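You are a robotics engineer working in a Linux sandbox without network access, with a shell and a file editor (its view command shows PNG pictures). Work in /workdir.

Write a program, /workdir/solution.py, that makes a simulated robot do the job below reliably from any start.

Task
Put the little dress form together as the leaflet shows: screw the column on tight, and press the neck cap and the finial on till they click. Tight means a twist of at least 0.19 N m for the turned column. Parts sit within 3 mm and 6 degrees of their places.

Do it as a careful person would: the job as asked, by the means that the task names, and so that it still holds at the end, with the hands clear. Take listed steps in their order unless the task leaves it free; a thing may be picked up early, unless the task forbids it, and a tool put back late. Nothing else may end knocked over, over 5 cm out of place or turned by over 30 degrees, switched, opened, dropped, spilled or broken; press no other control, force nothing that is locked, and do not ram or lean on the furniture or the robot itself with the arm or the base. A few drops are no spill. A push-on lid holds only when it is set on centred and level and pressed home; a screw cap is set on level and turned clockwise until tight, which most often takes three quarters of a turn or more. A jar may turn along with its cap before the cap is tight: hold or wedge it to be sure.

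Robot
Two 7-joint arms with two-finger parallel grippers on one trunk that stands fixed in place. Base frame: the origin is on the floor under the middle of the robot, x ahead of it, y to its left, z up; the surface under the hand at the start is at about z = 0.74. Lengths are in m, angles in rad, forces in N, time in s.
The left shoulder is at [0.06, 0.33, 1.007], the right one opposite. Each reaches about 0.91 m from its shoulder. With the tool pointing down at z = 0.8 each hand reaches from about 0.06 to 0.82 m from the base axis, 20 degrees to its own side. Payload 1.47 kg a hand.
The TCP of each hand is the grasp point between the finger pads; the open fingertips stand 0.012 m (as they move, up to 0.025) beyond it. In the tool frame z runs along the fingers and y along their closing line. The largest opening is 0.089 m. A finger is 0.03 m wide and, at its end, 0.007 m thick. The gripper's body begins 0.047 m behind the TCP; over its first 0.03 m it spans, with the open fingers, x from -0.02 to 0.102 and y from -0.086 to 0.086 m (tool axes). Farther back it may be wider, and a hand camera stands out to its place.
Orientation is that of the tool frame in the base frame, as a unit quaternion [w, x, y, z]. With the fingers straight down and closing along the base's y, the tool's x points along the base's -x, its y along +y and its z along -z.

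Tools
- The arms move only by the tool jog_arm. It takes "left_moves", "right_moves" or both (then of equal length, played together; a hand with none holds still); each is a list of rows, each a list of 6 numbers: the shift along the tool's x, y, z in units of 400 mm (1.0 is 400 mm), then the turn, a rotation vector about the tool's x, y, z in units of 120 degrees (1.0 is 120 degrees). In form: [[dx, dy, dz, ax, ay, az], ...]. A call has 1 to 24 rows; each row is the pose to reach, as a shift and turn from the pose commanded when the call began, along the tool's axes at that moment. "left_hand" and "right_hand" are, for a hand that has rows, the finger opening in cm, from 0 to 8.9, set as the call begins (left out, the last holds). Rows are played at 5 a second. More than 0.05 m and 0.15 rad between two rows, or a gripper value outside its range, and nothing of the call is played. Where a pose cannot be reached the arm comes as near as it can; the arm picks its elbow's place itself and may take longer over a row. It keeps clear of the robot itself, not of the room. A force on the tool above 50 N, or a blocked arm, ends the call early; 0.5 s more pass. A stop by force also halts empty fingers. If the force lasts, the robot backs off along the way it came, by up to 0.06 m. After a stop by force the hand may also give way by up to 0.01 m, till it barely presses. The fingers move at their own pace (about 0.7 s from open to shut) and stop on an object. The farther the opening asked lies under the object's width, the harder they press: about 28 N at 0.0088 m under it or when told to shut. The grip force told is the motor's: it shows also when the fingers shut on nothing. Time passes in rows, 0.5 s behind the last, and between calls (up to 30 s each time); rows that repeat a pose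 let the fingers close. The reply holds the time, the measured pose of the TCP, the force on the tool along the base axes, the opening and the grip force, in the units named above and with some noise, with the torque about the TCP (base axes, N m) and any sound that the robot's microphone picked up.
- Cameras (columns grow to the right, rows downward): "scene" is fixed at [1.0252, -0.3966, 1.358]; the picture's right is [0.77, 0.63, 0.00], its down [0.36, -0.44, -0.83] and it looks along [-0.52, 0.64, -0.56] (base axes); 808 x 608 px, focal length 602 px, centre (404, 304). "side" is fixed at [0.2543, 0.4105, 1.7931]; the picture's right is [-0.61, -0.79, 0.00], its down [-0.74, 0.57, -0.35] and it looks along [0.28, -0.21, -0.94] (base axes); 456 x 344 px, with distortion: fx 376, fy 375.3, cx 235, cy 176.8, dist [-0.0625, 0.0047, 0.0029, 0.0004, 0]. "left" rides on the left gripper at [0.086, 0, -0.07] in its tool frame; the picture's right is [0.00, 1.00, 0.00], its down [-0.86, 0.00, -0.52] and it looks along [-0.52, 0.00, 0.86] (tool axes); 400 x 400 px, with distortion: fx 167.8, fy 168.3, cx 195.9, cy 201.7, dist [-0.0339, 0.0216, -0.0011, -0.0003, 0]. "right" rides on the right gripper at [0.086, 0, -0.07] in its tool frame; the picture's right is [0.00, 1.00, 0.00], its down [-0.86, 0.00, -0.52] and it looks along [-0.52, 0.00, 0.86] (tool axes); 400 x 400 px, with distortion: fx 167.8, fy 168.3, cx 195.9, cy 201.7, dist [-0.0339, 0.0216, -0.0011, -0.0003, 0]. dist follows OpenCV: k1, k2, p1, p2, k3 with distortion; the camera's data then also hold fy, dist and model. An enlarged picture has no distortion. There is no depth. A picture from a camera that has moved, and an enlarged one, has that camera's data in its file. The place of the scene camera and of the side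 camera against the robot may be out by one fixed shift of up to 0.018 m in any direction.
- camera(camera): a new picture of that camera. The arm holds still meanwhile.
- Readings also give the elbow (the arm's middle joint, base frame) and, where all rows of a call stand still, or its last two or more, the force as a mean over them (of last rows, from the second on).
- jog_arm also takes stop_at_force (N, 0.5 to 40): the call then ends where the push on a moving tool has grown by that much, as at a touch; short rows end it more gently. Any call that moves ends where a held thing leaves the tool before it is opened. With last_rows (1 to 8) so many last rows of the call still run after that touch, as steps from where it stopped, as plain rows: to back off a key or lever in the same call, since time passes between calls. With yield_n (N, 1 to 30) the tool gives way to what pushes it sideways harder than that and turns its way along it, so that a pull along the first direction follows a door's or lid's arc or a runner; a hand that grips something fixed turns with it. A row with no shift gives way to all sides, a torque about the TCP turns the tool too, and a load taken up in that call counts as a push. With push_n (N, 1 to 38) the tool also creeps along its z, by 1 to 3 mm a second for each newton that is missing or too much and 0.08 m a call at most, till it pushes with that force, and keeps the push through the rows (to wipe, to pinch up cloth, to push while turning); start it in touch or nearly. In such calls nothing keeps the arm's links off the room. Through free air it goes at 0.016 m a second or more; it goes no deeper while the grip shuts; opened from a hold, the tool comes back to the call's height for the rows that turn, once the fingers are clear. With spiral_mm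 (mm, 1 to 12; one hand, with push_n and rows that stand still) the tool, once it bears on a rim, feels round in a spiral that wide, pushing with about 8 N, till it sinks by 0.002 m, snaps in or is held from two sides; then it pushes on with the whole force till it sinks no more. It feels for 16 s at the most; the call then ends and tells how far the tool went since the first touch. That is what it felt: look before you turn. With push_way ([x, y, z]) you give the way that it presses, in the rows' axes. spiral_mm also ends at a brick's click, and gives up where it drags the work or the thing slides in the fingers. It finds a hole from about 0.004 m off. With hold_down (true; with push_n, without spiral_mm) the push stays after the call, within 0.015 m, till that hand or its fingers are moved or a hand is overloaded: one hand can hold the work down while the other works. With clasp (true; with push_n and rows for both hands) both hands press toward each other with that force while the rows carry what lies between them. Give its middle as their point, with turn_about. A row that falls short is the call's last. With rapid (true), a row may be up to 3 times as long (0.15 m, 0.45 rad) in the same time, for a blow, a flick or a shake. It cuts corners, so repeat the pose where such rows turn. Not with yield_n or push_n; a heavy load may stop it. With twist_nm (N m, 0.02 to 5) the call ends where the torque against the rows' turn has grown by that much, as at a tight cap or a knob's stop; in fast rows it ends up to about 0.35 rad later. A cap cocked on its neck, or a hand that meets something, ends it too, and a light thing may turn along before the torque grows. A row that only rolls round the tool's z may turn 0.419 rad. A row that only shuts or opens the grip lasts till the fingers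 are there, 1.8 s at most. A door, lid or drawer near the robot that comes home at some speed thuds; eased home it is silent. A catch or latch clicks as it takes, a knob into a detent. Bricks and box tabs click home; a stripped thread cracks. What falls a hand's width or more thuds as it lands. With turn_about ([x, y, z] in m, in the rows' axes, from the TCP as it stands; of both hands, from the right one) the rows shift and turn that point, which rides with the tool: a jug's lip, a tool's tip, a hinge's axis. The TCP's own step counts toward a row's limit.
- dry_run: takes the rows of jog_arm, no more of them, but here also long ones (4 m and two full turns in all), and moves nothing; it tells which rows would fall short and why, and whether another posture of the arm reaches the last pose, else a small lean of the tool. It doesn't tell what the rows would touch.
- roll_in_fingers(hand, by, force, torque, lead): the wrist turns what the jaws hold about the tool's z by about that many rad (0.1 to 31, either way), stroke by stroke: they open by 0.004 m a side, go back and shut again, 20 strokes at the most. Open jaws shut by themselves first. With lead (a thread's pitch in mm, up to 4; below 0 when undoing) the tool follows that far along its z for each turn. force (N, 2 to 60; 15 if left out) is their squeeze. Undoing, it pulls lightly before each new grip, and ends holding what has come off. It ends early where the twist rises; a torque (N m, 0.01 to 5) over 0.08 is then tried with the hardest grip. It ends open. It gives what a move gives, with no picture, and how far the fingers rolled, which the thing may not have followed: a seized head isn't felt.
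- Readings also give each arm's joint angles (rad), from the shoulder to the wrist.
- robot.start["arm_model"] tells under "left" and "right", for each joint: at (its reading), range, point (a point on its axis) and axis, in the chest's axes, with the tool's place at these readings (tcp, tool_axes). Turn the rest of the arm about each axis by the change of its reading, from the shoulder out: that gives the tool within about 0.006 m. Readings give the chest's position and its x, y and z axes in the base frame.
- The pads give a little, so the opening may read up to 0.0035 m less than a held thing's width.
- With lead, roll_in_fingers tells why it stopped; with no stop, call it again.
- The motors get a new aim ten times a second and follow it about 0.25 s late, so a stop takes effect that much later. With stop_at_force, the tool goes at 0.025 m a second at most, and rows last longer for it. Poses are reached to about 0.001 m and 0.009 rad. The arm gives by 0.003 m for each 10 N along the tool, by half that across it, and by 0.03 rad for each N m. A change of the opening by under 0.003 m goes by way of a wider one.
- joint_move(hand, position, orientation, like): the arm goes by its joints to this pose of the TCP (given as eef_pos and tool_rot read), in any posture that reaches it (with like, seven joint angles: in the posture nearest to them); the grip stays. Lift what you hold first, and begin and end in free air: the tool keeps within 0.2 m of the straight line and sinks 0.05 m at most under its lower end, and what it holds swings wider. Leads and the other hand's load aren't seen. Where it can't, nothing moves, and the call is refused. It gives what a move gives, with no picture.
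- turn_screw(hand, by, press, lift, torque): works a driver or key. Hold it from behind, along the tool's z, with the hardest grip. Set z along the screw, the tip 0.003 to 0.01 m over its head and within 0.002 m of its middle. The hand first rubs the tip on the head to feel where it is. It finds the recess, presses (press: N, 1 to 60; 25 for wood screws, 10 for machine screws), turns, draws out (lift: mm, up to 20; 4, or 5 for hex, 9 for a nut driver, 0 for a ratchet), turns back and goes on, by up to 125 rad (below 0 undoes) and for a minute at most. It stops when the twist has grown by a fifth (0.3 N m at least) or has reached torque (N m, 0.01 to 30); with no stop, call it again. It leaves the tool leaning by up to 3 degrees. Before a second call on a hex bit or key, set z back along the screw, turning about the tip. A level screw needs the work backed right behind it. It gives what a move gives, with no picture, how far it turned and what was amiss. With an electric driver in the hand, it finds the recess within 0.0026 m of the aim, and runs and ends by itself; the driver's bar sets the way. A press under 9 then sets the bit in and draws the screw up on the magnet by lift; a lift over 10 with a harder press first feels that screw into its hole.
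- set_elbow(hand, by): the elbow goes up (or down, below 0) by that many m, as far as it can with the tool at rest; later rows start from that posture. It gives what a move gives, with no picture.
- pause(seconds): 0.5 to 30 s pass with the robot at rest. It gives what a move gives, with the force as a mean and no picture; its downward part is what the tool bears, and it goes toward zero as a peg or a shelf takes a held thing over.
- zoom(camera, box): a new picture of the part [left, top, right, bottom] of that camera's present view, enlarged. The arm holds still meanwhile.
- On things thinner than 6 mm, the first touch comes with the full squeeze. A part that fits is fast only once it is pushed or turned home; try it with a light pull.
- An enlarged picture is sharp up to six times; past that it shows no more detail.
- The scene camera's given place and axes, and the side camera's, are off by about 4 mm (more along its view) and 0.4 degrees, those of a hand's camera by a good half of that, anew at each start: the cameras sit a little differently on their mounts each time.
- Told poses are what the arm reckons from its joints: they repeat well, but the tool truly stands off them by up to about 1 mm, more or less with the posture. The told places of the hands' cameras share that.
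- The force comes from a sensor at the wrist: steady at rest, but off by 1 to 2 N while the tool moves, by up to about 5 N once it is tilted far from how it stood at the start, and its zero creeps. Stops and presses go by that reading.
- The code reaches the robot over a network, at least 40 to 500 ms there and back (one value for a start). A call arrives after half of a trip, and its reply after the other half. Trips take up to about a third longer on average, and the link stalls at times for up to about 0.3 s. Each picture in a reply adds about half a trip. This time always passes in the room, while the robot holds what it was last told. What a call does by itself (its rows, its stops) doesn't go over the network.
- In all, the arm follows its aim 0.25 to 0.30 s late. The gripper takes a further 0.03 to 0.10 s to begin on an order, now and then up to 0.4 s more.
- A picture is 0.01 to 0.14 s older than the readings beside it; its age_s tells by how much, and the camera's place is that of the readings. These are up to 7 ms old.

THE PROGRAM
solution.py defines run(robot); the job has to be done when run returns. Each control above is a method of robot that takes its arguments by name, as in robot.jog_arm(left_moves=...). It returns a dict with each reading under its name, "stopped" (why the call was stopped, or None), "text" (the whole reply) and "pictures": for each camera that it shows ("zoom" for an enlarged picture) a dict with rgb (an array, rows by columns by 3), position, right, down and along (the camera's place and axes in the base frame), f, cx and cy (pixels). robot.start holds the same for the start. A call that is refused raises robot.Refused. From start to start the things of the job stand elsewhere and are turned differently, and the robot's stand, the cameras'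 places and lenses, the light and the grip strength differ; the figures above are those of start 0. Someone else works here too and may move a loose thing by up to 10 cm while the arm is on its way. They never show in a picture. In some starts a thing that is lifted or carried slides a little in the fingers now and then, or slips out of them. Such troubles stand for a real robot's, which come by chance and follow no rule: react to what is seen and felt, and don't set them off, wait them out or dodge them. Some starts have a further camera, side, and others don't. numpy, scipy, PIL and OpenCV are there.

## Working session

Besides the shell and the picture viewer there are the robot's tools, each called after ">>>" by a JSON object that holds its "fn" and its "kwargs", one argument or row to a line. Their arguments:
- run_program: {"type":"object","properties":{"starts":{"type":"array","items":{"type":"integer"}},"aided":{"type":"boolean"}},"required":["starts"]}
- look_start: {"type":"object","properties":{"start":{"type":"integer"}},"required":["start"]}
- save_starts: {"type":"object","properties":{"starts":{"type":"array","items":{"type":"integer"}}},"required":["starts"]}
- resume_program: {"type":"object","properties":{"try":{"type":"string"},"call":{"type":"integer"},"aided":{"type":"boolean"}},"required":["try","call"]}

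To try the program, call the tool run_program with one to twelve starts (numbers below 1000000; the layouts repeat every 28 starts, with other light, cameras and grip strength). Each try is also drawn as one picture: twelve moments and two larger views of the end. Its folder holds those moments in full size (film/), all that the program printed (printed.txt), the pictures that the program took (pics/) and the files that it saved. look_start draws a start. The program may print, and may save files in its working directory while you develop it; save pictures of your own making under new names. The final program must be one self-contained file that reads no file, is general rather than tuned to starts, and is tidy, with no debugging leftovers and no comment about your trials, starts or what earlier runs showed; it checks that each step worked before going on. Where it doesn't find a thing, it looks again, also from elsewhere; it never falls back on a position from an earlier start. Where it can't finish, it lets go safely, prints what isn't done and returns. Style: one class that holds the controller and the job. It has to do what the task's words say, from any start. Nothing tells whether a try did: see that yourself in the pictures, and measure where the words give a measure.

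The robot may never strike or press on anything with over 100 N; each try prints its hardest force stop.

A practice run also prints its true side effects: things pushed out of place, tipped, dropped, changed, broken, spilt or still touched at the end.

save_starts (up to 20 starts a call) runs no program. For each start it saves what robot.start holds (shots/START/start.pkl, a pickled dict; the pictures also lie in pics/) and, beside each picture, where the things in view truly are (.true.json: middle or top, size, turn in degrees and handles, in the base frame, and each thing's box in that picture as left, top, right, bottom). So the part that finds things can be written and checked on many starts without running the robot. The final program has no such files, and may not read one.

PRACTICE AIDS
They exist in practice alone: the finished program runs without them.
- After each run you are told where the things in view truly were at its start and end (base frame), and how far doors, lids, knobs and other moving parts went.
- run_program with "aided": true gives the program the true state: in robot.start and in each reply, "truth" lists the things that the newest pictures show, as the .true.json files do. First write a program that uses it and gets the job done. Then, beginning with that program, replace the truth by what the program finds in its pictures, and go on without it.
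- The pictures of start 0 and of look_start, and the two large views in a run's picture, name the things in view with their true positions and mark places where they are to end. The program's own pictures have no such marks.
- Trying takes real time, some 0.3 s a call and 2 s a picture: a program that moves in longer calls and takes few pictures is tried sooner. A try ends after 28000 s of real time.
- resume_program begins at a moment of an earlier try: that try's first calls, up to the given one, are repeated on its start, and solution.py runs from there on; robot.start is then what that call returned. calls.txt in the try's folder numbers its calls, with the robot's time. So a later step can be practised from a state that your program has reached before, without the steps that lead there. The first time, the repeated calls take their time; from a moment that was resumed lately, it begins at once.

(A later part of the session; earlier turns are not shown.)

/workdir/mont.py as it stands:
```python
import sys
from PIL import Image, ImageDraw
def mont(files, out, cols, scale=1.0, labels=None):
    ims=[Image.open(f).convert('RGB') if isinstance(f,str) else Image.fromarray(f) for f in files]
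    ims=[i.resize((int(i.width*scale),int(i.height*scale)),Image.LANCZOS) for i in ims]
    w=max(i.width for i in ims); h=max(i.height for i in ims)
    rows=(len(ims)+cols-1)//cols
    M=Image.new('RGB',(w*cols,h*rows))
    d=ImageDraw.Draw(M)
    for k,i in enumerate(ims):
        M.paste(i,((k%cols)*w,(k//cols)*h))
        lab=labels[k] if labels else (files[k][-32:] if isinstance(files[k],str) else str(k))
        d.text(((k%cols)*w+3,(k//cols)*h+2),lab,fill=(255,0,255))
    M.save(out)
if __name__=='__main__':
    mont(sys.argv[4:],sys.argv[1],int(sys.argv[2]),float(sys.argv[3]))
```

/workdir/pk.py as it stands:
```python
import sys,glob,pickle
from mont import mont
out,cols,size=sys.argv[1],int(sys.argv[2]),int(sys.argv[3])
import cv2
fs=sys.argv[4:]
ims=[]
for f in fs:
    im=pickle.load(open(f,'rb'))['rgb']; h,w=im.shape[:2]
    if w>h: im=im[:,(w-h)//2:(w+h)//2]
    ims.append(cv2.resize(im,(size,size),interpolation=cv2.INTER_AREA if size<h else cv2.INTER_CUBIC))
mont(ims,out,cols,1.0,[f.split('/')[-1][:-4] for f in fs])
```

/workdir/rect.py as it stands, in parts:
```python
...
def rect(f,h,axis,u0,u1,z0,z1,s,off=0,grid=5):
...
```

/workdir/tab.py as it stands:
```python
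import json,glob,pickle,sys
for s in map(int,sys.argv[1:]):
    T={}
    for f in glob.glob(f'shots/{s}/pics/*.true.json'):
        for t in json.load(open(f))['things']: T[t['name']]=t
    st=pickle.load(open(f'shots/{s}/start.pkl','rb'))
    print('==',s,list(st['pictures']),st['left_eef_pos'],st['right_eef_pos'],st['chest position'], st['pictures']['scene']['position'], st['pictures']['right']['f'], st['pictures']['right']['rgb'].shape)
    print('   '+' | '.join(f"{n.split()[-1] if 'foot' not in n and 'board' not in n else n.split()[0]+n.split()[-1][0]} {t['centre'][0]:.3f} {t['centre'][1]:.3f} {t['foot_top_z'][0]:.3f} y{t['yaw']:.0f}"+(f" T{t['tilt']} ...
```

```bash
cd /workdir && python3 tab.py 0 1 2 3 4 5 6 7 8 9 10 11 12 13; python3 mont.py tmp/sc.png 3 0.8 shots/{0,2,4,5,8,10}/pics/000_scene.png
```

```text
== 0 ['scene', 'right', 'left', 'side'] [0.2125, 0.5804, 1.0877] [0.4624, -0.0213, 1.0293] [-0.0002, 0.0002, 1.007] [ 1.0252 -0.3966  1.358 ] 167.8 (400, 400, 3)
   studdedf 0.681 0.013 0.740 y43 | crossf 0.438 0.033 0.740 y-139 | rosette 0.650 0.372 0.737 y-21 T26 | pole 0.609 0.341 0.748 y-92 | sleeve 0.473 0.124 0.740 y74 | torso 0.596 -0.116 0.748 y106 | column 0.487 0.436 0.740 y79 | cap 0.717 -0.109 0.740 y-139 | finial 0.526 0.024 0.740 y125 | torsob 0.538 -0.186 0.740 y-106 | standb 0.544 0.277 0.740 y-92
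== 1 ['scene', 'right', 'left', 'side'] [0.4227, 0.1879, 1.0684] [0.4222, -0.1896, 1.0389] [0.0001, -0.0002, 1.0071] [ 0.7358 -0.7205  1.4615] 167.8 (400, 400, 3)
   studdedf 0.452 -0.054 0.740 y25 | crossf 0.642 -0.062 0.740 y177 | rosette 0.565 0.023 0.740 y-131 | pole 0.654 0.347 0.748 y-96 | sleeve 0.568 0.120 0.740 y-89 | torso 0.684 0.011 0.740 y-76 | column 0.411 0.043 0.740 y62 | cap 0.567 -0.346 0.740 y-97 | finial 0.503 0.030 0.740 y28 | torsob 0.559 -0.213 0.740 y-91 | standb 0.586 0.288 0.740 y-96
== 2 ['scene', 'right', 'left', 'side'] [0.3897, 0.0354, 1.0537] [0.3916, -0.3629, 1.0537] [-0.0001, -0.0, 1.0071] [ 0.7555 -0.5806  1.5936] 167.8 (400, 400, 3)
   studdedf 0.481 -0.235 0.740 y-100 | crossf 0.507 0.195 0.748 y-110 | rosette 0.609 -0.090 0.740 y-138 | pole 0.671 0.163 0.748 y-121 | sleeve 0.751 -0.022 0.740 y-35 | torso 0.742 -0.186 0.740 y-106 | column 0.497 -0.087 0.740 y-85 | cap 0.576 -0.276 0.748 y98 | finial 0.749 -0.372 0.740 y136 | torsob 0.606 -0.338 0.740 y-92 | standb 0.584 0.137 0.740 y-121
== 3 ['scene', 'right', 'left', 'side'] [0.4404, 0.1431, 1.0482] [0.4611, -0.2343, 1.0118] [0.0001, 0.0, 1.0069] [0.7967 0.5116 1.6983] 167.8 (400, 400, 3)
   studdedf 0.516 -0.068 0.740 y25 | crossf 0.570 0.042 0.740 y-164 | rosette 0.684 0.021 0.740 y-63 | pole 0.691 0.271 0.748 y-90 | sleeve 0.729 0.378 0.740 y-128 | torso 0.595 -0.424 0.740 y-117 | column 0.457 0.112 0.740 y57 | cap 0.589 -0.150 0.740 y119 | finial 0.526 -0.332 0.740 y99 | torsob 0.620 -0.255 0.740 y-90 | standb 0.628 0.206 0.740 y-90
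== 4 ['scene', 'right', 'left', 'side'] [0.3818, 0.2609, 1.0924] [0.4547, -0.0855, 0.9975] [-0.0001, 0.0, 1.007] [ 0.5299 -0.6912  1.5558] 167.8 (400, 400, 3)
   studdedf 0.636 0.062 0.740 y68 | crossf 0.698 0.229 0.744 y86 T2 | rosette 0.629 0.374 0.737 y-51 T25 | pole 0.679 0.341 0.748 y-84 | sleeve 0.474 0.241 0.740 y88 | torso 0.622 -0.374 0.740 y116 | column 0.634 0.261 0.748 y-168 | cap 0.723 -0.217 0.740 y-40 | finial 0.641 -0.086 0.740 y-80 | torsob 0.620 -0.205 0.740 y-90 | standb 0.624 0.268 0.740 y-84
== 5 ['scene', 'right', 'left', 'side'] [0.4041, 0.2254, 1.0591] [0.4785, -0.1345, 0.9897] [0.0001, -0.0001, 1.0071] [ 0.6312 -0.7661  1.7712] 167.8 (400, 400, 3)
   studdedf 0.801 0.021 0.740 y-176 | crossf 0.568 0.271 0.748 y-41 | rosette 0.501 0.063 0.740 y75 | pole 0.684 0.350 0.748 y-90 | sleeve 0.685 0.437 0.740 y72 | torso 0.625 0.067 0.740 y44 | column 0.466 0.313 0.740 y106 | cap 0.749 -0.184 0.740 y-88 | finial 0.529 -0.102 0.740 y172 | torsob 0.592 -0.188 0.740 y-84 | standb 0.622 0.284 0.740 y-90
== 6 ['scene', 'right', 'left', 'side'] [0.4398, 0.1445, 1.0087] [0.4182, -0.1979, 1.0846] [0.0, 0.0, 1.0069] [ 0.3468 -1.0587  1.633 ] 167.8 (400, 400, 3)
   studdedf 0.645 -0.113 0.740 y-88 | crossf 0.543 -0.075 0.740 y-172 | rosette 0.662 0.258 0.740 y165 | pole 0.660 0.177 0.748 y-91 | sleeve 0.590 -0.135 0.740 y75 | torso 0.517 -0.187 0.740 y108 | column 0.579 0.210 0.748 y-125 | cap 0.685 -0.448 0.740 y0 | finial 0.696 -0.166 0.740 y136 | standb 0.597 0.112 0.740 y-91 | torsob 0.595 -0.378 0.740 y-86
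== 7 ['scene', 'right', 'left', 'side'] [0.4517, 0.2847, 1.0297] [0.3725, -0.1212, 1.0756] [-0.0, 0.0001, 1.007] [ 0.6312 -0.9359  2.1743] 167.8 (400, 400, 3)
   studdedf 0.734 0.031 0.740 y-9 | crossf 0.513 0.373 0.740 y38 | rosette 0.659 -0.049 0.740 y-63 | pole 0.674 0.333 0.748 y-88 | sleeve 0.459 0.150 0.740 y82 | torso 0.503 0.080 0.740 y-158 | column 0.598 0.252 0.748 y89 | cap 0.603 0.008 0.740 y-19 | finial 0.603 -0.166 0.748 y-39 | standb 0.615 0.265 0.740 y-88 | torsob 0.612 -0.190 0.740 y-101
== 8 ['scene', 'right', 'left', 'side'] [0.4443, 0.1282, 1.013] [0.4017, -0.2295, 1.0597] [-0.0, 0.0001, 1.0071] [ 0.3645 -0.5793  1.5091] 167.8 (400, 400, 3)
   studdedf 0.562 -0.095 0.740 y137 | crossf 0.544 0.204 0.740 y73 T3 | rosette 0.695 0.299 0.740 y-171 | pole 0.722 0.231 0.748 y-90 | sleeve 0.669 -0.011 0.740 y42 | torso 0.500 -0.221 0.734 y-97 T87 | column 0.723 0.003 0.740 y-173 | cap 0.757 -0.289 0.740 y92 | finial 0.567 -0.300 0.740 y69 | standb 0.660 0.165 0.740 y-90 | torsob 0.670 -0.305 0.740 y-90
== 9 ['scene', 'right', 'left', 'side'] [0.4744, 0.1274, 1.0074] [0.4329, -0.1639, 1.0301] [-0.0001, -0.0001, 1.0071] [ 0.6826 -0.6109  1.4436] 167.8 (400, 400, 3)
   studdedf 0.569 -0.149 0.740 y10 | crossf 0.429 0.135 0.740 y58 T3 | rosette 0.500 0.013 0.740 y-104 | pole 0.622 0.231 0.748 y-90 | sleeve 0.633 0.017 0.740 y-50 | torso 0.698 -0.047 0.740 y4 | column 0.675 0.314 0.740 y155 | cap 0.610 -0.088 0.740 y-82 | finial 0.516 -0.257 0.748 y180 | standb 0.560 0.165 0.740 y-90 | torsob 0.531 -0.318 0.740 y-121 | leaflet 0.868 0.242 0.740 y-87
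== 10 ['scene', 'right', 'left', 'side'] [0.4316, 0.1662, 1.0286] [0.4223, -0.1894, 1.0136] [-0.0001, 0.0, 1.0069] [ 0.8511 -0.5418  1.5795] 167.8 (400, 400, 3)
   studdedf 0.519 -0.050 0.740 y-9 | crossf 0.723 -0.191 0.740 y-179 | rosette 0.466 -0.151 0.740 y88 | pole 0.595 0.223 0.748 y-62 | sleeve 0.754 0.116 0.740 y-4 | torso 0.657 -0.277 0.748 y-142 | column 0.452 0.064 0.737 y-61 T90 | cap 0.482 -0.224 0.740 y151 | finial 0.519 -0.291 0.740 y60 | standb 0.571 0.136 0.740 y-62 | torsob 0.621 -0.338 0.740 y-89
== 11 ['scene', 'right', 'left', 'side'] [0.3994, 0.2339, 1.0935] [0.4503, -0.1065, 1.0076] [-0.0001, -0.0, 1.0068] [ 0.3309 -0.7509  1.4971] 167.8 (400, 400, 3)
   studdedf 0.465 -0.085 0.740 y100 | crossf 0.595 0.044 0.740 y25 | rosette 0.432 0.303 0.740 y43 | pole 0.658 0.290 0.748 y-97 | sleeve 0.685 0.217 0.748 y-136 | torso 0.681 -0.378 0.740 y-54 | column 0.591 0.251 0.748 y-42 | cap 0.646 -0.049 0.740 y51 | finial 0.472 -0.366 0.740 y-134 | torsob 0.570 -0.255 0.740 y-90 | standb 0.589 0.231 0.740 y-97
== 12 ['scene', 'right', 'left', 'side'] [0.4061, 0.2224, 1.0737] [0.4267, -0.1798, 1.0205] [0.0001, -0.0001, 1.0071] [ 0.9807 -0.4559  1.6098] 167.8 (400, 400, 3)
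   studdedf 0.636 -0.002 0.740 y-95 | crossf 0.813 0.016 0.740 y27 | rosette 0.696 0.364 0.740 y-70 | pole 0.711 0.283 0.748 y-88 | sleeve 0.510 -0.008 0.740 y-51 | torso 0.634 -0.350 0.748 y1 | column 0.691 -0.132 0.740 y95 | cap 0.720 -0.330 0.740 y-138 | finial 0.783 -0.174 0.740 y80 | torsob 0.649 -0.267 0.740 y-97 | standb 0.651 0.216 0.740 y-88
== 13 ['scene', 'right', 'left', 'side'] [0.5567, 0.3407, 1.0067] [0.3801, -0.0962, 1.0856] [0.0002, 0.0, 1.0068] [ 0.8868 -0.4792  1.4624] 167.8 (400, 400, 3)
   studdedf 0.546 0.113 0.740 y-48 | crossf 0.700 0.417 0.740 y-89 | rosette 0.724 0.147 0.740 y142 | pole 0.633 0.387 0.748 y-90 | sleeve 0.663 0.054 0.740 y-73 | torso 0.661 -0.088 0.748 y92 | column 0.479 0.451 0.740 y-1 | cap 0.755 -0.080 0.740 y5 | finial 0.603 -0.148 0.748 y80 | standb 0.570 0.321 0.740 y-90 | leaflet 0.920 0.403 0.740 y-107 | torsob 0.626 -0.154 0.740 y-92
```

View /workdir/tmp/sc.png

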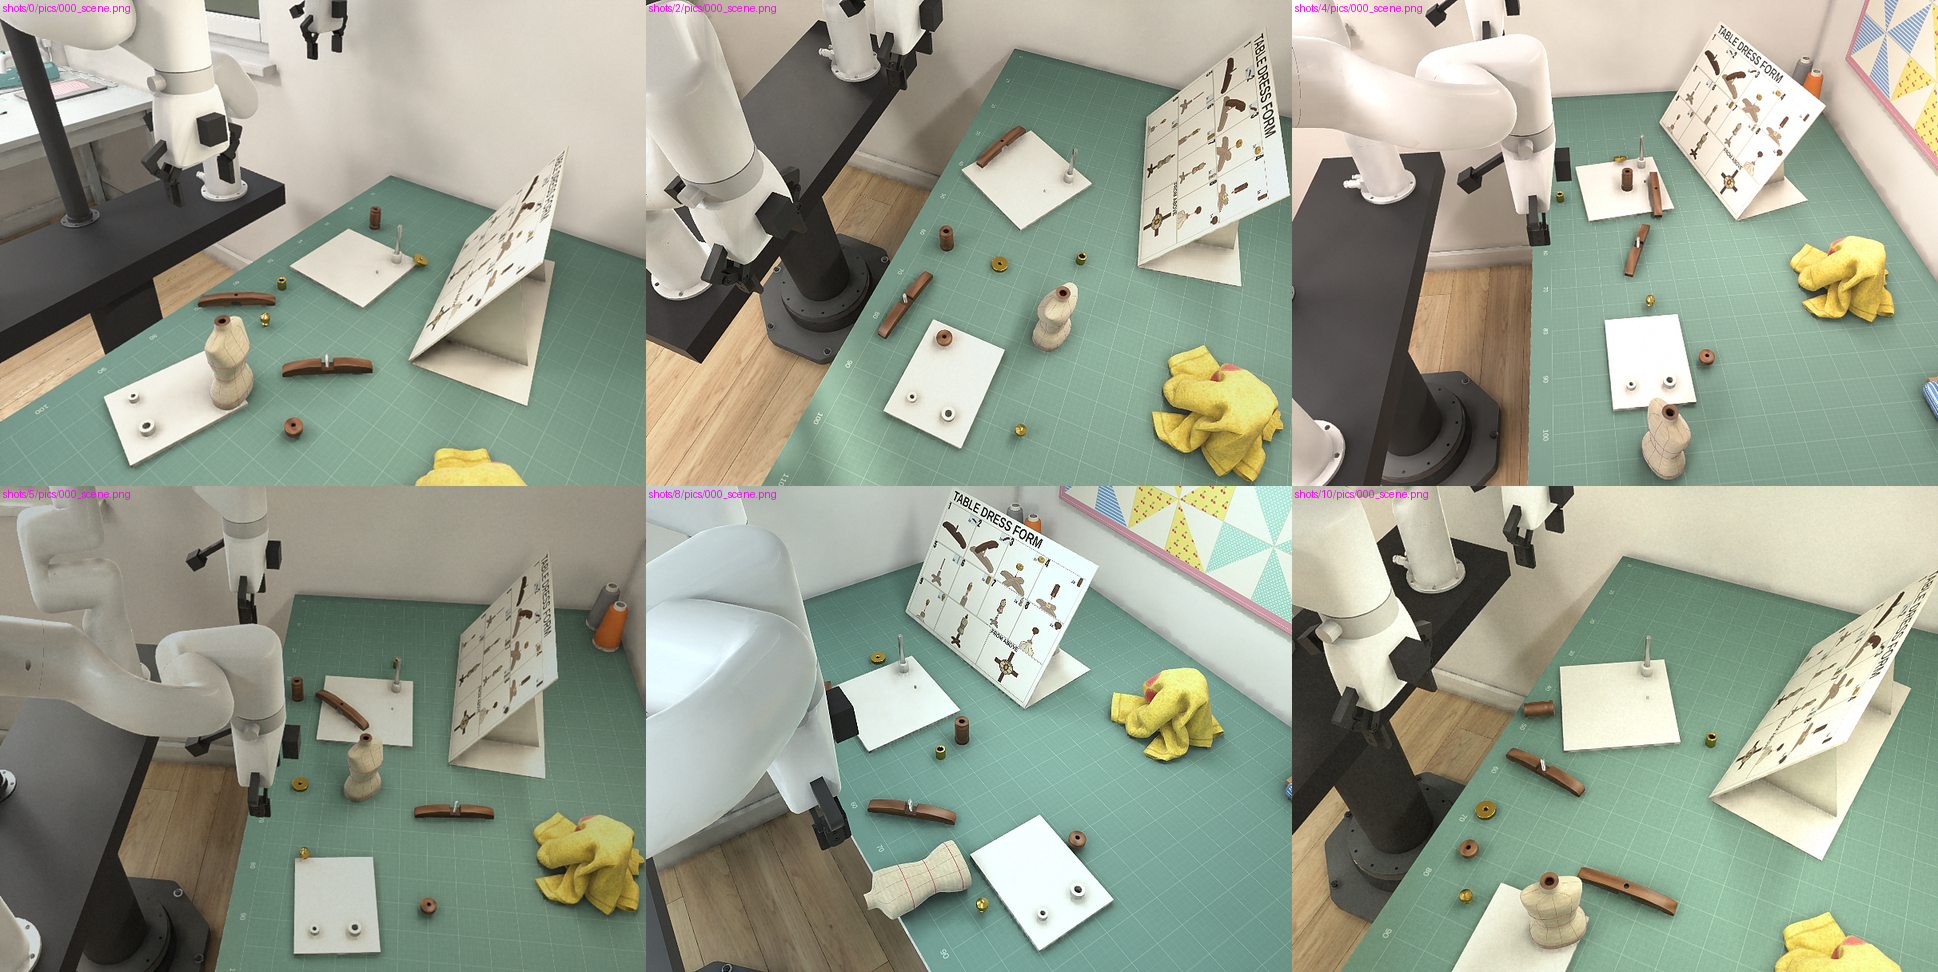

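```bash
cd /workdir && ls runs/006_start11 runs/009_start11 runs/010_start0 runs/005_start1 runs/008_start11| tr '\n' ' '; python3 pk.py tmp/a.png 8 240 runs/006_start11/v*.pkl runs/009_start11/v*.pkl
```

```text
runs/005_start1: calls.txt film film.png pics printed.txt solution.py start.pkl v005_cal.pkl v006_calz.pkl v008_cal.pkl v009_calz.pkl v011_cal.pkl v012_calz.pkl v014_cal.pkl v015_calz.pkl v017_cal.pkl v018_calz.pkl v020_cal.pkl v021_calz.pkl v023_cal.pkl v024_calz.pkl v026_grip.pkl v027_fing.pkl v029_grip.pkl v030_fing.pkl v032_grip.pkl v033_fing.pkl v035_grip.pkl v036_fing.pkl  runs/006_start11: calls.txt film film.png pics printed.txt solution.py start.pkl v006_stufoo_pre.pkl v010_stufoo_at.pkl v012_stufoo_shut.pkl v014_stufoo_up.pkl v015_stufoo_sc.pkl v017_stufoo_hov.pkl v020_stufoo_low.pkl v021_stufoo_lowsc.pkl v026_stufoo_done.pkl v031_crofoo_pre.pkl v035_crofoo_at.pkl v037_crofoo_shut.pkl v039_crofoo_up.pkl v040_crofoo_sc.pkl v043_crofoo_hov.pkl v045_crofoo_low.pkl v046_crofoo_lowsc.pkl v051_crofoo_done.pkl v055_braros_pre.pkl v059_braros_at.pkl v061_braros_shut.pkl v063_braros_up.pkl v064_braros_sc.pkl v067_braros_hov.pkl v070_braros_low.pkl v071_braros_lowsc.pkl v076_braros_done.pkl v080_turcol_pre.pkl v084_turcol_at.pkl v086_turcol_shut.pkl v088_turcol_up.pkl v089_turcol_sc.pkl v091_turcol_hov.pkl v094_turcol_low.pkl v095_turcol_lowsc.pkl  runs/008_start11: calls.txt film film.png pics printed.txt solution.py v144_stepol_pre.pkl v148_stepol_at.pkl v150_stepol_shut.pkl v152_stepol_up.pkl v153_stepol_sc.pkl v155_stepol_hov.pkl v158_stepol_low.pkl v159_stepol_lowsc.pkl v164_stepol_done.pkl v169_brasle_pre.pkl v173_brasle_at.pkl v175_brasle_shut.pkl v177_brasle_up.pkl v178_brasle_sc.pkl v181_brasle_hov.pkl v184_brasle_low.pkl v185_brasle_lowsc.pkl v190_brasle_done.pkl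 v195_lintor_pre.pkl v199_lintor_at.pkl v201_lintor_shut.pkl v203_lintor_up.pkl v204_lintor_sc.pkl v207_lintor_hov.pkl v210_lintor_low.pkl v211_lintor_lowsc.pkl v216_lintor_done.pkl v220_neccap_pre.pkl v224_neccap_at.pkl v226_neccap_shut.pkl v228_neccap_up.pkl v229_neccap_sc.pkl v231_neccap_hov.pkl v234_neccap_low.pkl v235_neccap_lowsc.pkl v243_neccap_done.pkl v247_brafin_pre.pkl v251_brafin_at.pkl v253_brafin_shut.pkl v255_brafin_up.pkl v256_brafin_sc.pkl v258_brafin_hov.pkl v261_brafin_low.pkl v262_brafin_lowsc.pkl v270_brafin_done.pkl v272_end.pkl v273_end.pkl v274_end.pkl v275_end.pkl  runs/009_start11: calls.txt film film.png pics printed.txt solution.py v144_stepol_pre.pkl v148_stepol_at.pkl v150_stepol_shut.pkl v152_stepol_up.pkl v153_stepol_sc.pkl v155_stepol_hov.pkl v158_stepol_low.pkl v159_stepol_lowsc.pkl v164_stepol_done.pkl v169_brasle_pre.pkl v173_brasle_at.pkl v175_brasle_shut.pkl v177_brasle_up.pkl v178_brasle_sc.pkl v180_brasle_hov.pkl v183_brasle_low.pkl v184_brasle_lowsc.pkl v189_brasle_done.pkl v194_lintor_pre.pkl v198_lintor_at.pkl v200_lintor_shut.pkl v202_lintor_up.pkl v203_lintor_sc.pkl v205_lintor_hov.pkl v208_lintor_low.pkl v209_lintor_lowsc.pkl v214_lintor_done.pkl v218_neccap_pre.pkl v222_neccap_at.pkl v224_neccap_shut.pkl v226_neccap_up.pkl v227_neccap_sc.pkl v229_neccap_hov.pkl v232_neccap_low.pkl v233_neccap_lowsc.pkl v241_neccap_done.pkl v245_brafin_pre.pkl v249_brafin_at.pkl v251_brafin_shut.pkl v253_brafin_up.pkl v254_brafin_sc.pkl v256_brafin_hov.pkl v259_brafin_low.pkl v260_brafin_lowsc.pkl v268_brafin_done.pkl v270_end.pkl v271_end.pkl v272_end.pkl v273_end.pkl  runs/010_start0: calls.txt film film.png pics printed.txt solution.py start.pkl v007_crofoo_pre.pkl v011_crofoo_at.pkl v013_crofoo_shut.pkl v015_crofoo_up.pkl v016_crofoo_sc.pkl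 v021_crofoo_side1.pkl v022_crofoo_half.pkl v023_crofoo_half.pkl v024_hand.pkl v028_crofoo_side2.pkl v039_brafin_pre.pkl v043_brafin_at.pkl v045_brafin_shut.pkl v047_brafin_up.pkl v048_brafin_sc.pkl v053_brafin_side0.pkl v057_brafin_side2.pkl v068_neccap_pre.pkl v072_neccap_at.pkl v074_neccap_shut.pkl v076_neccap_up.pkl v077_neccap_sc.pkl v082_neccap_side0.pkl v083_hand.pkl v087_neccap_side2.pkl v098_lintor_pre.pkl v102_lintor_at.pkl v104_lintor_shut.pkl v106_lintor_up.pkl v107_lintor_sc.pkl v113_lintor_side0.pkl v117_lintor_side1.pkl v121_lintor_side2.pkl 
```

View /workdir/tmp/a.png

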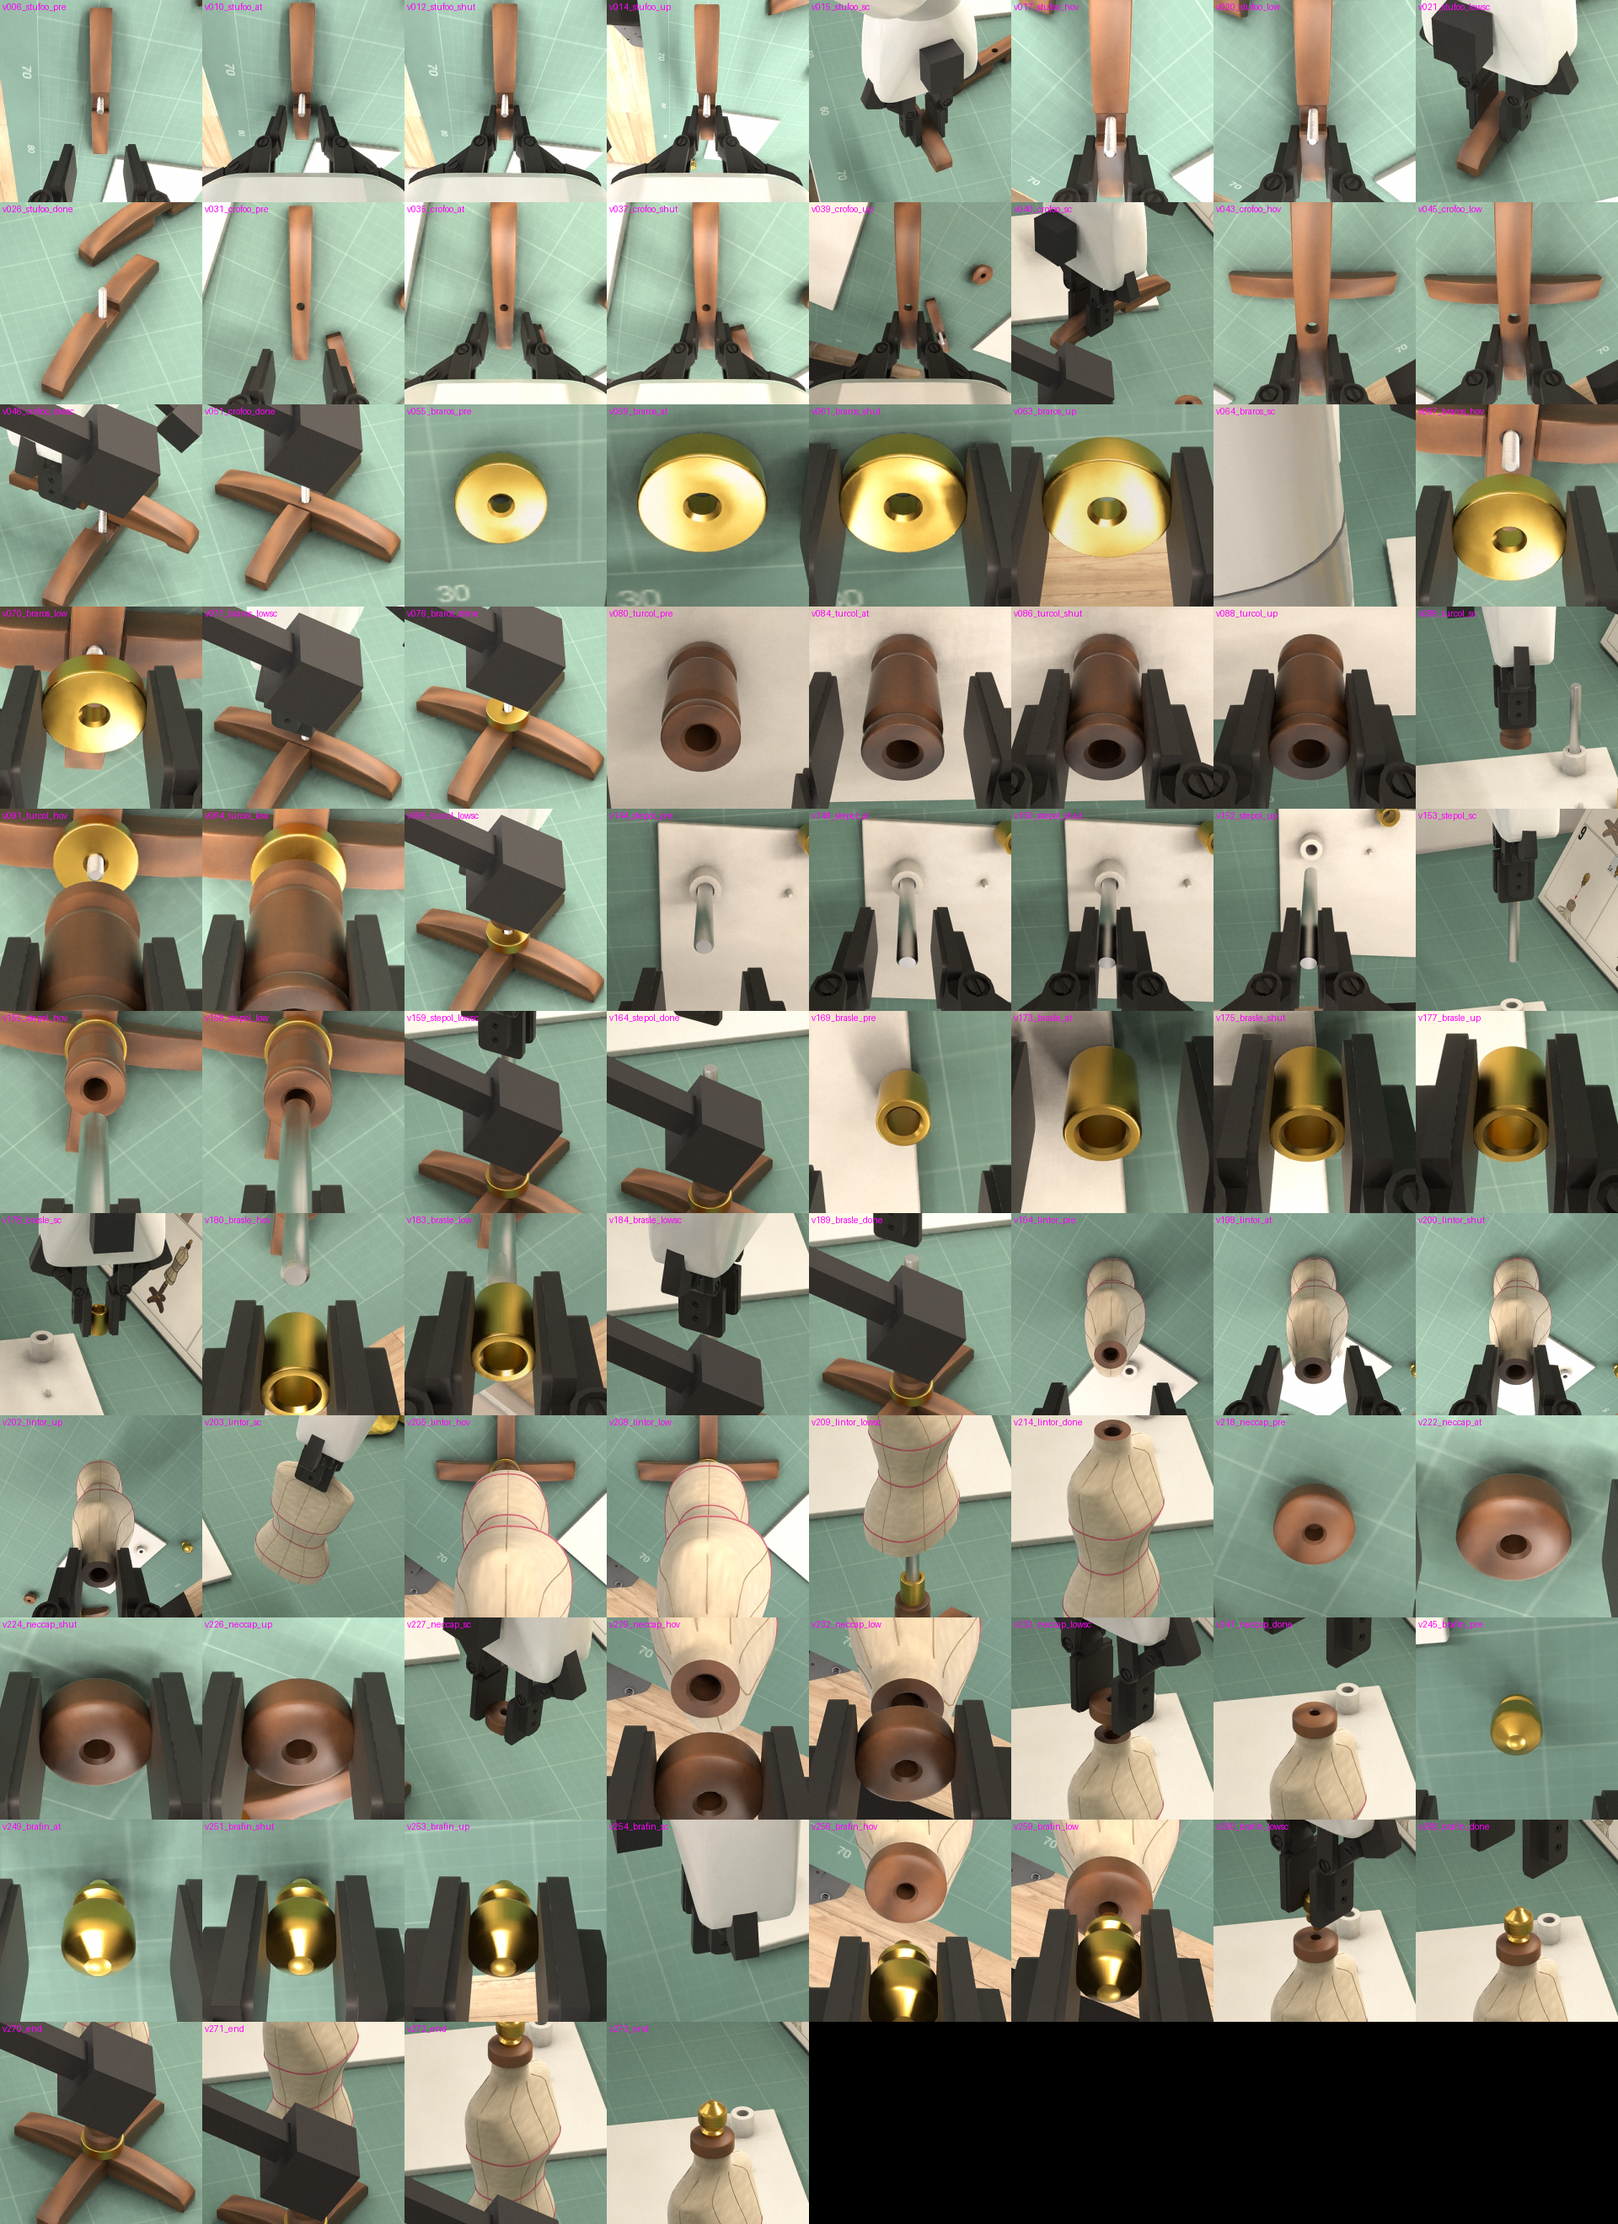

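```bash
cd /workdir && cat rect.py && python3 -c "
import pickle,glob,numpy as np
for f in ['runs/006_start11/v006_stufoo_pre.pkl','runs/006_start11/v055_braros_pre.pkl','runs/010_start0/v113_lintor_side0.pkl','runs/005_start1/v027_fing.pkl','runs/005_start1/v005_cal.pkl']:
    d=pickle.load(open(f,'rb')); print({k:(v.shape if k=='rgb' else v) for k,v in d.items() if k!='st'})
d=pickle.load(open('shots/9/start.pkl','rb')); print(d.keys()); print(d['arm_model']['left'])
import json
for f in glob.glob('shots/9/pics/*.true.json')+glob.glob('shots/13/pics/*.true.json'):
    for t in json.load(open(f))['things']:
        if t['name']=='leaflet': print(t)
"; grep -n "dry_run" -r runs/*/calls.txt | head -5; grep -n -i "dry\|short" runs/*/printed.txt | head -20; python3 pk.py tmp/a.png 3 600 runs/010_start0/v11[37]* runs/010_start0/v121*
```

```text
import pickle,numpy as np,cv2,glob
from scipy.spatial.transform import Rotation as Rot
from mont import mont
def rect(f,h,axis,u0,u1,z0,z1,s,off=0,grid=5):
    d=pickle.load(open(glob.glob(f)[0],'rb')); q=d['st'][h+'_tool_rot']; R=Rot.from_quat([q[1],q[2],q[3],q[0]]).as_matrix(); p=np.array(d['st'][h+'_eef_pos'])
    U,V=np.meshgrid(np.arange(u0,u1,1/s),np.arange(z0,z1,1/s))
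    n=R[:,1-axis]; n=n*np.sign(n@(d['position']-p))
    X=p+U[...,None]/1000*R[:,axis]+V[...,None]/1000*R[:,2]+off/1000*n
    c=(X-d['position'])@np.c_[d['right'],d['down'],d['along']]
    im=cv2.remap(d['rgb'],(c[...,0]/c[...,2]*d['f']+d['cx']).astype('f4'),(c[...,1]/c[...,2]*d['f']+d['cy']).astype('f4'),cv2.INTER_CUBIC)
    im=(255*(im/255.)**0.75).astype('u1'); ov=im.copy()
    for u in range(int(np.ceil(u0/grid)*grid),u1,grid):
        x=int((u-u0)*s); cv2.line(ov,(x,0),(x,9999),(0,0,255),1)
        if u%(2*grid)==0: cv2.putText(im,str(u),(x+1,22),0,0.38,(255,0,0),1); cv2.putText(ov,str(u),(x+1,22),0,0.38,(255,0,0),1)
    for v in range(int(np.ceil(z0/grid)*grid),z1,grid):
        y=int((v-z0)*s); cv2.line(ov,(0,y),(9999,y),(0,0,255),1)
        if v%(2*grid)==0: cv2.putText(im,str(v),(1,y-1),0,0.38,(255,0,0),1); cv2.putText(ov,str(v),(1,y-1),0,0.38,(255,0,0),1)
    return cv2.addWeighted(im,0.7,ov,0.3,0)
if __name__=='__main__':
    a='runs/010_start0/'; b='runs/010_start13/'
    mont([rect(a+'v023*','left',0,0,125,-5,50,12,9),rect(b+'v023*','left',0,0,125,-15,45,12,9)],'tmp/m.png',1)
    mont([rect(a+'v053*','left',1,-25,25,0,55,12),rect(a+'v082*','right',1,-25,25,0,55,12),rect(b+'v053*','left',1,-25,25,-10,65,12)],'tmp/m2.png',3)
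    mont([rect(a+'v024*','left',0,-90,130,-200,50,4,0,10),rect(a+'v083*','right',1,-100,100,-200,50,4,0,10)],'tmp/m3.png',2)
{'position': array([ 0.4546, -0.0276,  0.9044]), 'right': array([ 0.9847,  0.1738, -0.0031]), 'down': array([ 0.1505, -0.8433,  0.516 ]), 'along': array([ 0.0871, -0.5086, -0.8566]), 'f': 318.2, 'cx': 199.6, 'cy': 250.5, 'age_s': 0.096, 'rgb': (400, 400, 3), 'tag': 'stufoo_pre', 'cam': 'right', 'call': 6}
{'position': array([0.5196, 0.2974, 0.8967]), 'right': array([-0.0706, -0.9975,  0.0057]), 'down': array([-0.851 ,  0.0632,  0.5214]), 'along': array([-0.5205,  0.032 , -0.8532]), 'f': 999.2, 'cx': 202.2, 'cy': 242.8, 'age_s': 0.105, 'rgb': (400, 400, 3), 'tag': 'braros_pre', 'cam': 'left', 'call': 55}
{'position': array([ 1.0252, -0.3966,  1.358 ]), 'right': array([0.774 , 0.6332, 0.    ]), 'down': array([ 0.357 , -0.4364, -0.8259]), 'along': array([-0.523 ,  0.6393, -0.5638]), 'f': 2440.5, 'cx': 920.8, 'cy': 93.2, 'age_s': 0.098, 'rgb': (608, 808, 3), 'tag': 'lintor_side0', 'cam': 'scene', 'call': 113}
{'position': array([ 0.5504, -0.1858,  1.0411]), 'right': array([-1.    , -0.0065,  0.0044]), 'down': array([-0.0032,  0.8558,  0.5174]), 'along': array([-0.0071,  0.5174, -0.8558]), 'f': 167.8, 'cx': 195.9, 'cy': 201.7, 'fy': 168.3, 'dist': array([-0.0339,  0.0216, -0.0011, -0.0003,  0.    ]), 'model': 'radial', 'age_s': 0.035, 'rgb': (400, 400, 3), 'tag': 'fing', 'cam': 'right', 'call': 27}
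{'position': array([ 0.467 , -0.0393,  1.0107]), 'right': array([ 0.2343,  0.9722, -0.0027]), 'down': array([ 0.8343, -0.1997,  0.5139]), 'along': array([ 0.4991, -0.1227, -0.8578]), 'f': 167.8, 'cx': 195.9, 'cy': 201.7, 'fy': 168.3, 'dist': array([-0.0339,  0.0216, -0.0011, -0.0003,  0.    ]), 'model': 'radial', 'age_s': 0.047, 'rgb': (400, 400, 3), 'tag': 'cal', 'cam': 'right', 'call': 5}
dict_keys(['stopped', 'text', 't', 'left_eef_pos', 'left_tool_rot', 'left_wrist_force', 'left_wrist_torque', 'left_grip_width', 'left_finger_force', 'left_joint angles', 'left_elbow', 'right_eef_pos', 'right_tool_rot', 'right_wrist_force', 'right_wrist_torque', 'right_grip_width', 'right_finger_force', 'right_joint angles', 'right_elbow', 'chest position', 'chest axes', 'pictures', 'arm_model'])
{'at': [0.46373, -0.05079, -0.0075, 1.9813, -0.00157, 1.21213, -2.68292], 'range': [[-3.05433, 3.05433], [-2.02458, 2.05949], [-3.05433, 3.05433], [-0.05236, 3.15905], [-3.05433, 3.05433], [-1.65806, 3.10669], [-3.05433, 3.05433]], 'point': [[0.06, 0.33, 0.0], [0.06, 0.33, 0.0], [0.0467, 0.3367, 0.2926], [0.0938, 0.3135, 0.2953], [0.406, 0.1603, 0.2473], [0.406, 0.1603, 0.2473], [0.4742, 0.1269, 0.1502]], 'axis': [[0.0, 0.0, -1.0], [0.4473, 0.8944, 0.0], [0.0454, -0.0227, -0.9987], [0.4406, 0.8977, -0.0004], [-0.8402, 0.4125, 0.352], [0.4411, 0.8975, 0.001], [0.0005, -0.0014, 1.0]], 'slides': [False, False, False, False, False, False, False], 'tcp': [0.4741, 0.1271, 0.0004], 'tool_axes': [[-1.0, -0.0018, 0.0005], [-0.0018, 1.0, 0.0014], [-0.0005, 0.0014, -1.0]]}
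{'name': 'leaflet', 'centre': [0.868, 0.242, 0.873], 'size': [0.42, 0.193, 0.265], 'yaw': -87.0, 'tilt': 0, 'foot_top_z': [0.74, 1.005], 'box': [21, -5, 243, 119]}
{'name': 'leaflet', 'centre': [0.868, 0.242, 0.873], 'size': [0.42, 0.193, 0.265], 'yaw': -87.0, 'tilt': 0, 'foot_top_z': [0.74, 1.005], 'box': [617, 80, 808, 449]}
{'name': 'leaflet', 'centre': [0.868, 0.242, 0.873], 'size': [0.42, 0.193, 0.265], 'yaw': -87.0, 'tilt': 0, 'foot_top_z': [0.74, 1.005], 'box': [248, 256, 407, 341]}
{'name': 'leaflet', 'centre': [0.868, 0.242, 0.873], 'size': [0.42, 0.193, 0.265], 'yaw': -87.0, 'tilt': 0, 'foot_top_z': [0.74, 1.005], 'box': [157, 252, 319, 331]}
{'name': 'leaflet', 'centre': [0.92, 0.403, 0.873], 'size': [0.42, 0.193, 0.265], 'yaw': -107.0, 'tilt': 0, 'foot_top_z': [0.74, 1.005], 'box': [104, 47, 238, 148]}
{'name': 'leaflet', 'centre': [0.92, 0.403, 0.873], 'size': [0.42, 0.193, 0.265], 'yaw': -107.0, 'tilt': 0, 'foot_top_z': [0.74, 1.005], 'box': [556, 153, 808, 438]}
{'name': 'leaflet', 'centre': [0.92, 0.403, 0.873], 'size': [0.42, 0.193, 0.265], 'yaw': -107.0, 'tilt': 0, 'foot_top_z': [0.74, 1.005], 'box': [260, 257, 409, 354]}
{'name': 'leaflet', 'centre': [0.92, 0.403, 0.873], 'size': [0.42, 0.193, 0.265], 'yaw': -107.0, 'tilt': 0, 'foot_top_z': [0.74, 1.005], 'box': [125, 231, 293, 332]}
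runs/004_start1/calls.txt:3:3 2.5 s dry_run
runs/004_start1/calls.txt:4:4 2.7 s dry_run
runs/004_start1/printed.txt:46:--- dry_run {} 0.84 s [] ['right hand would fall short']
runs/004_start1/printed.txt:47:right hand would fall short: row 1 (row 1: the arm is stretched; short by 0.298 m and 0.0 rad; no clear posture reaches the last pose from here)
runs/004_start1/printed.txt:48:{'stopped': None, 'right hand would fall short': 'row 1 (row 1: the arm is stretched; short by 0.298 m and 0.0 rad; no clear posture reaches the last pose from here)', 'pictures': {}}
runs/004_start1/printed.txt:49:--- dry_run {} 0.32 s [] ['every row is in reach']
runs/008_start11/printed.txt:16:#212 jog_arm right {'stop_at_force': 4} | t: 322.0 eef_pos:[0.6269,0.0599,0.9835] wrist_force:[0.4,-0.2,-1.6] wrist_torque:[0.03,0.04,0.0] grip_width:0.0233 finger_force:27.6 right hand out of reach, approached as far as the arm can: row 3 (row 3: the arm is stretched; short by 0.005 m and 0.0 rad)
```

View /workdir/tmp/a.png

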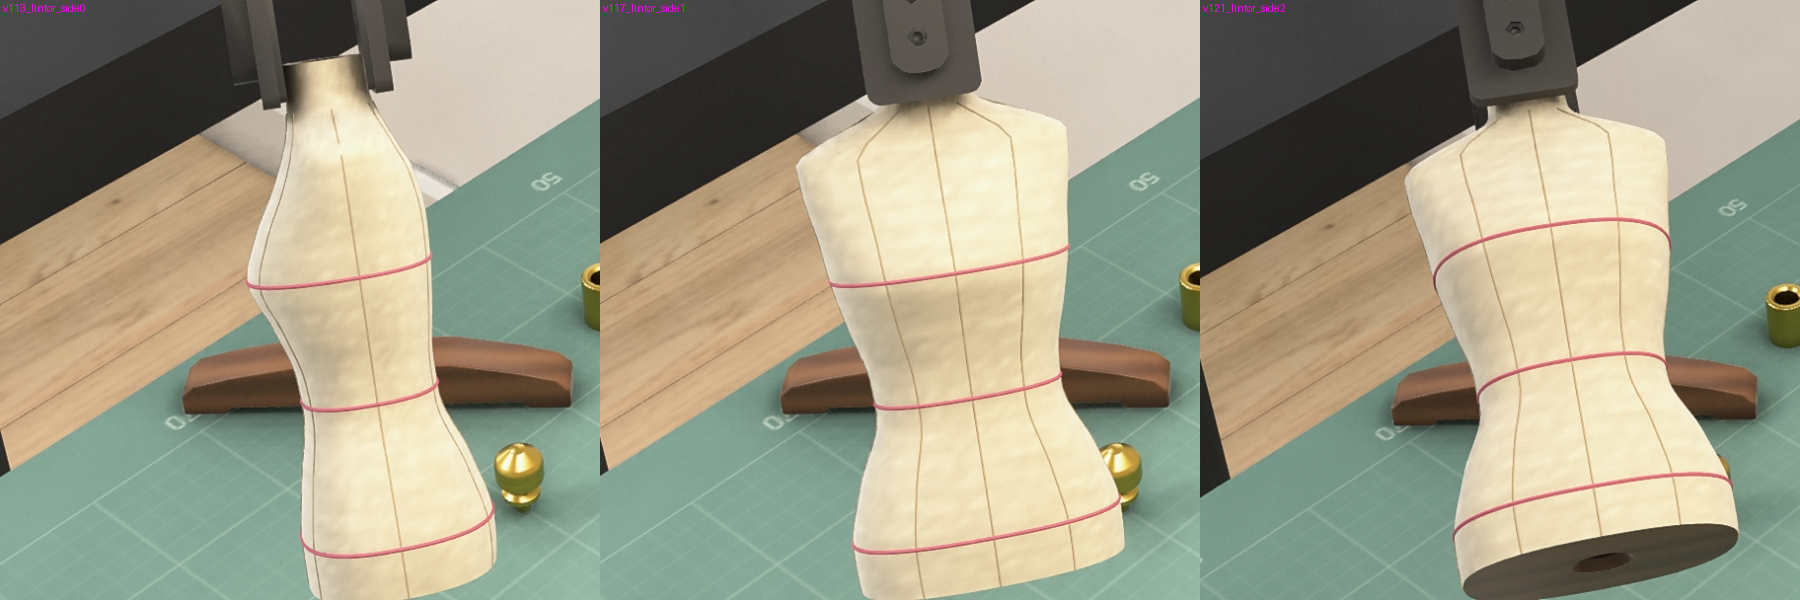

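```bash
cd /workdir && python3 -c "
from rect import *
a='runs/010_start0/'
d=pickle.load(open(glob.glob(a+'v113*')[0],'rb')); print(d['st']['right_grip_width'],d['st']['right_eef_pos'])
mont([rect(a+'v113*','right',1,-45,45,5,175,7),rect(a+'v117*','right',0,-45,45,5,175,7)],'tmp/m.png',2)
"
```

```text
0.0232 [0.5401, -0.05, 0.9992]
```

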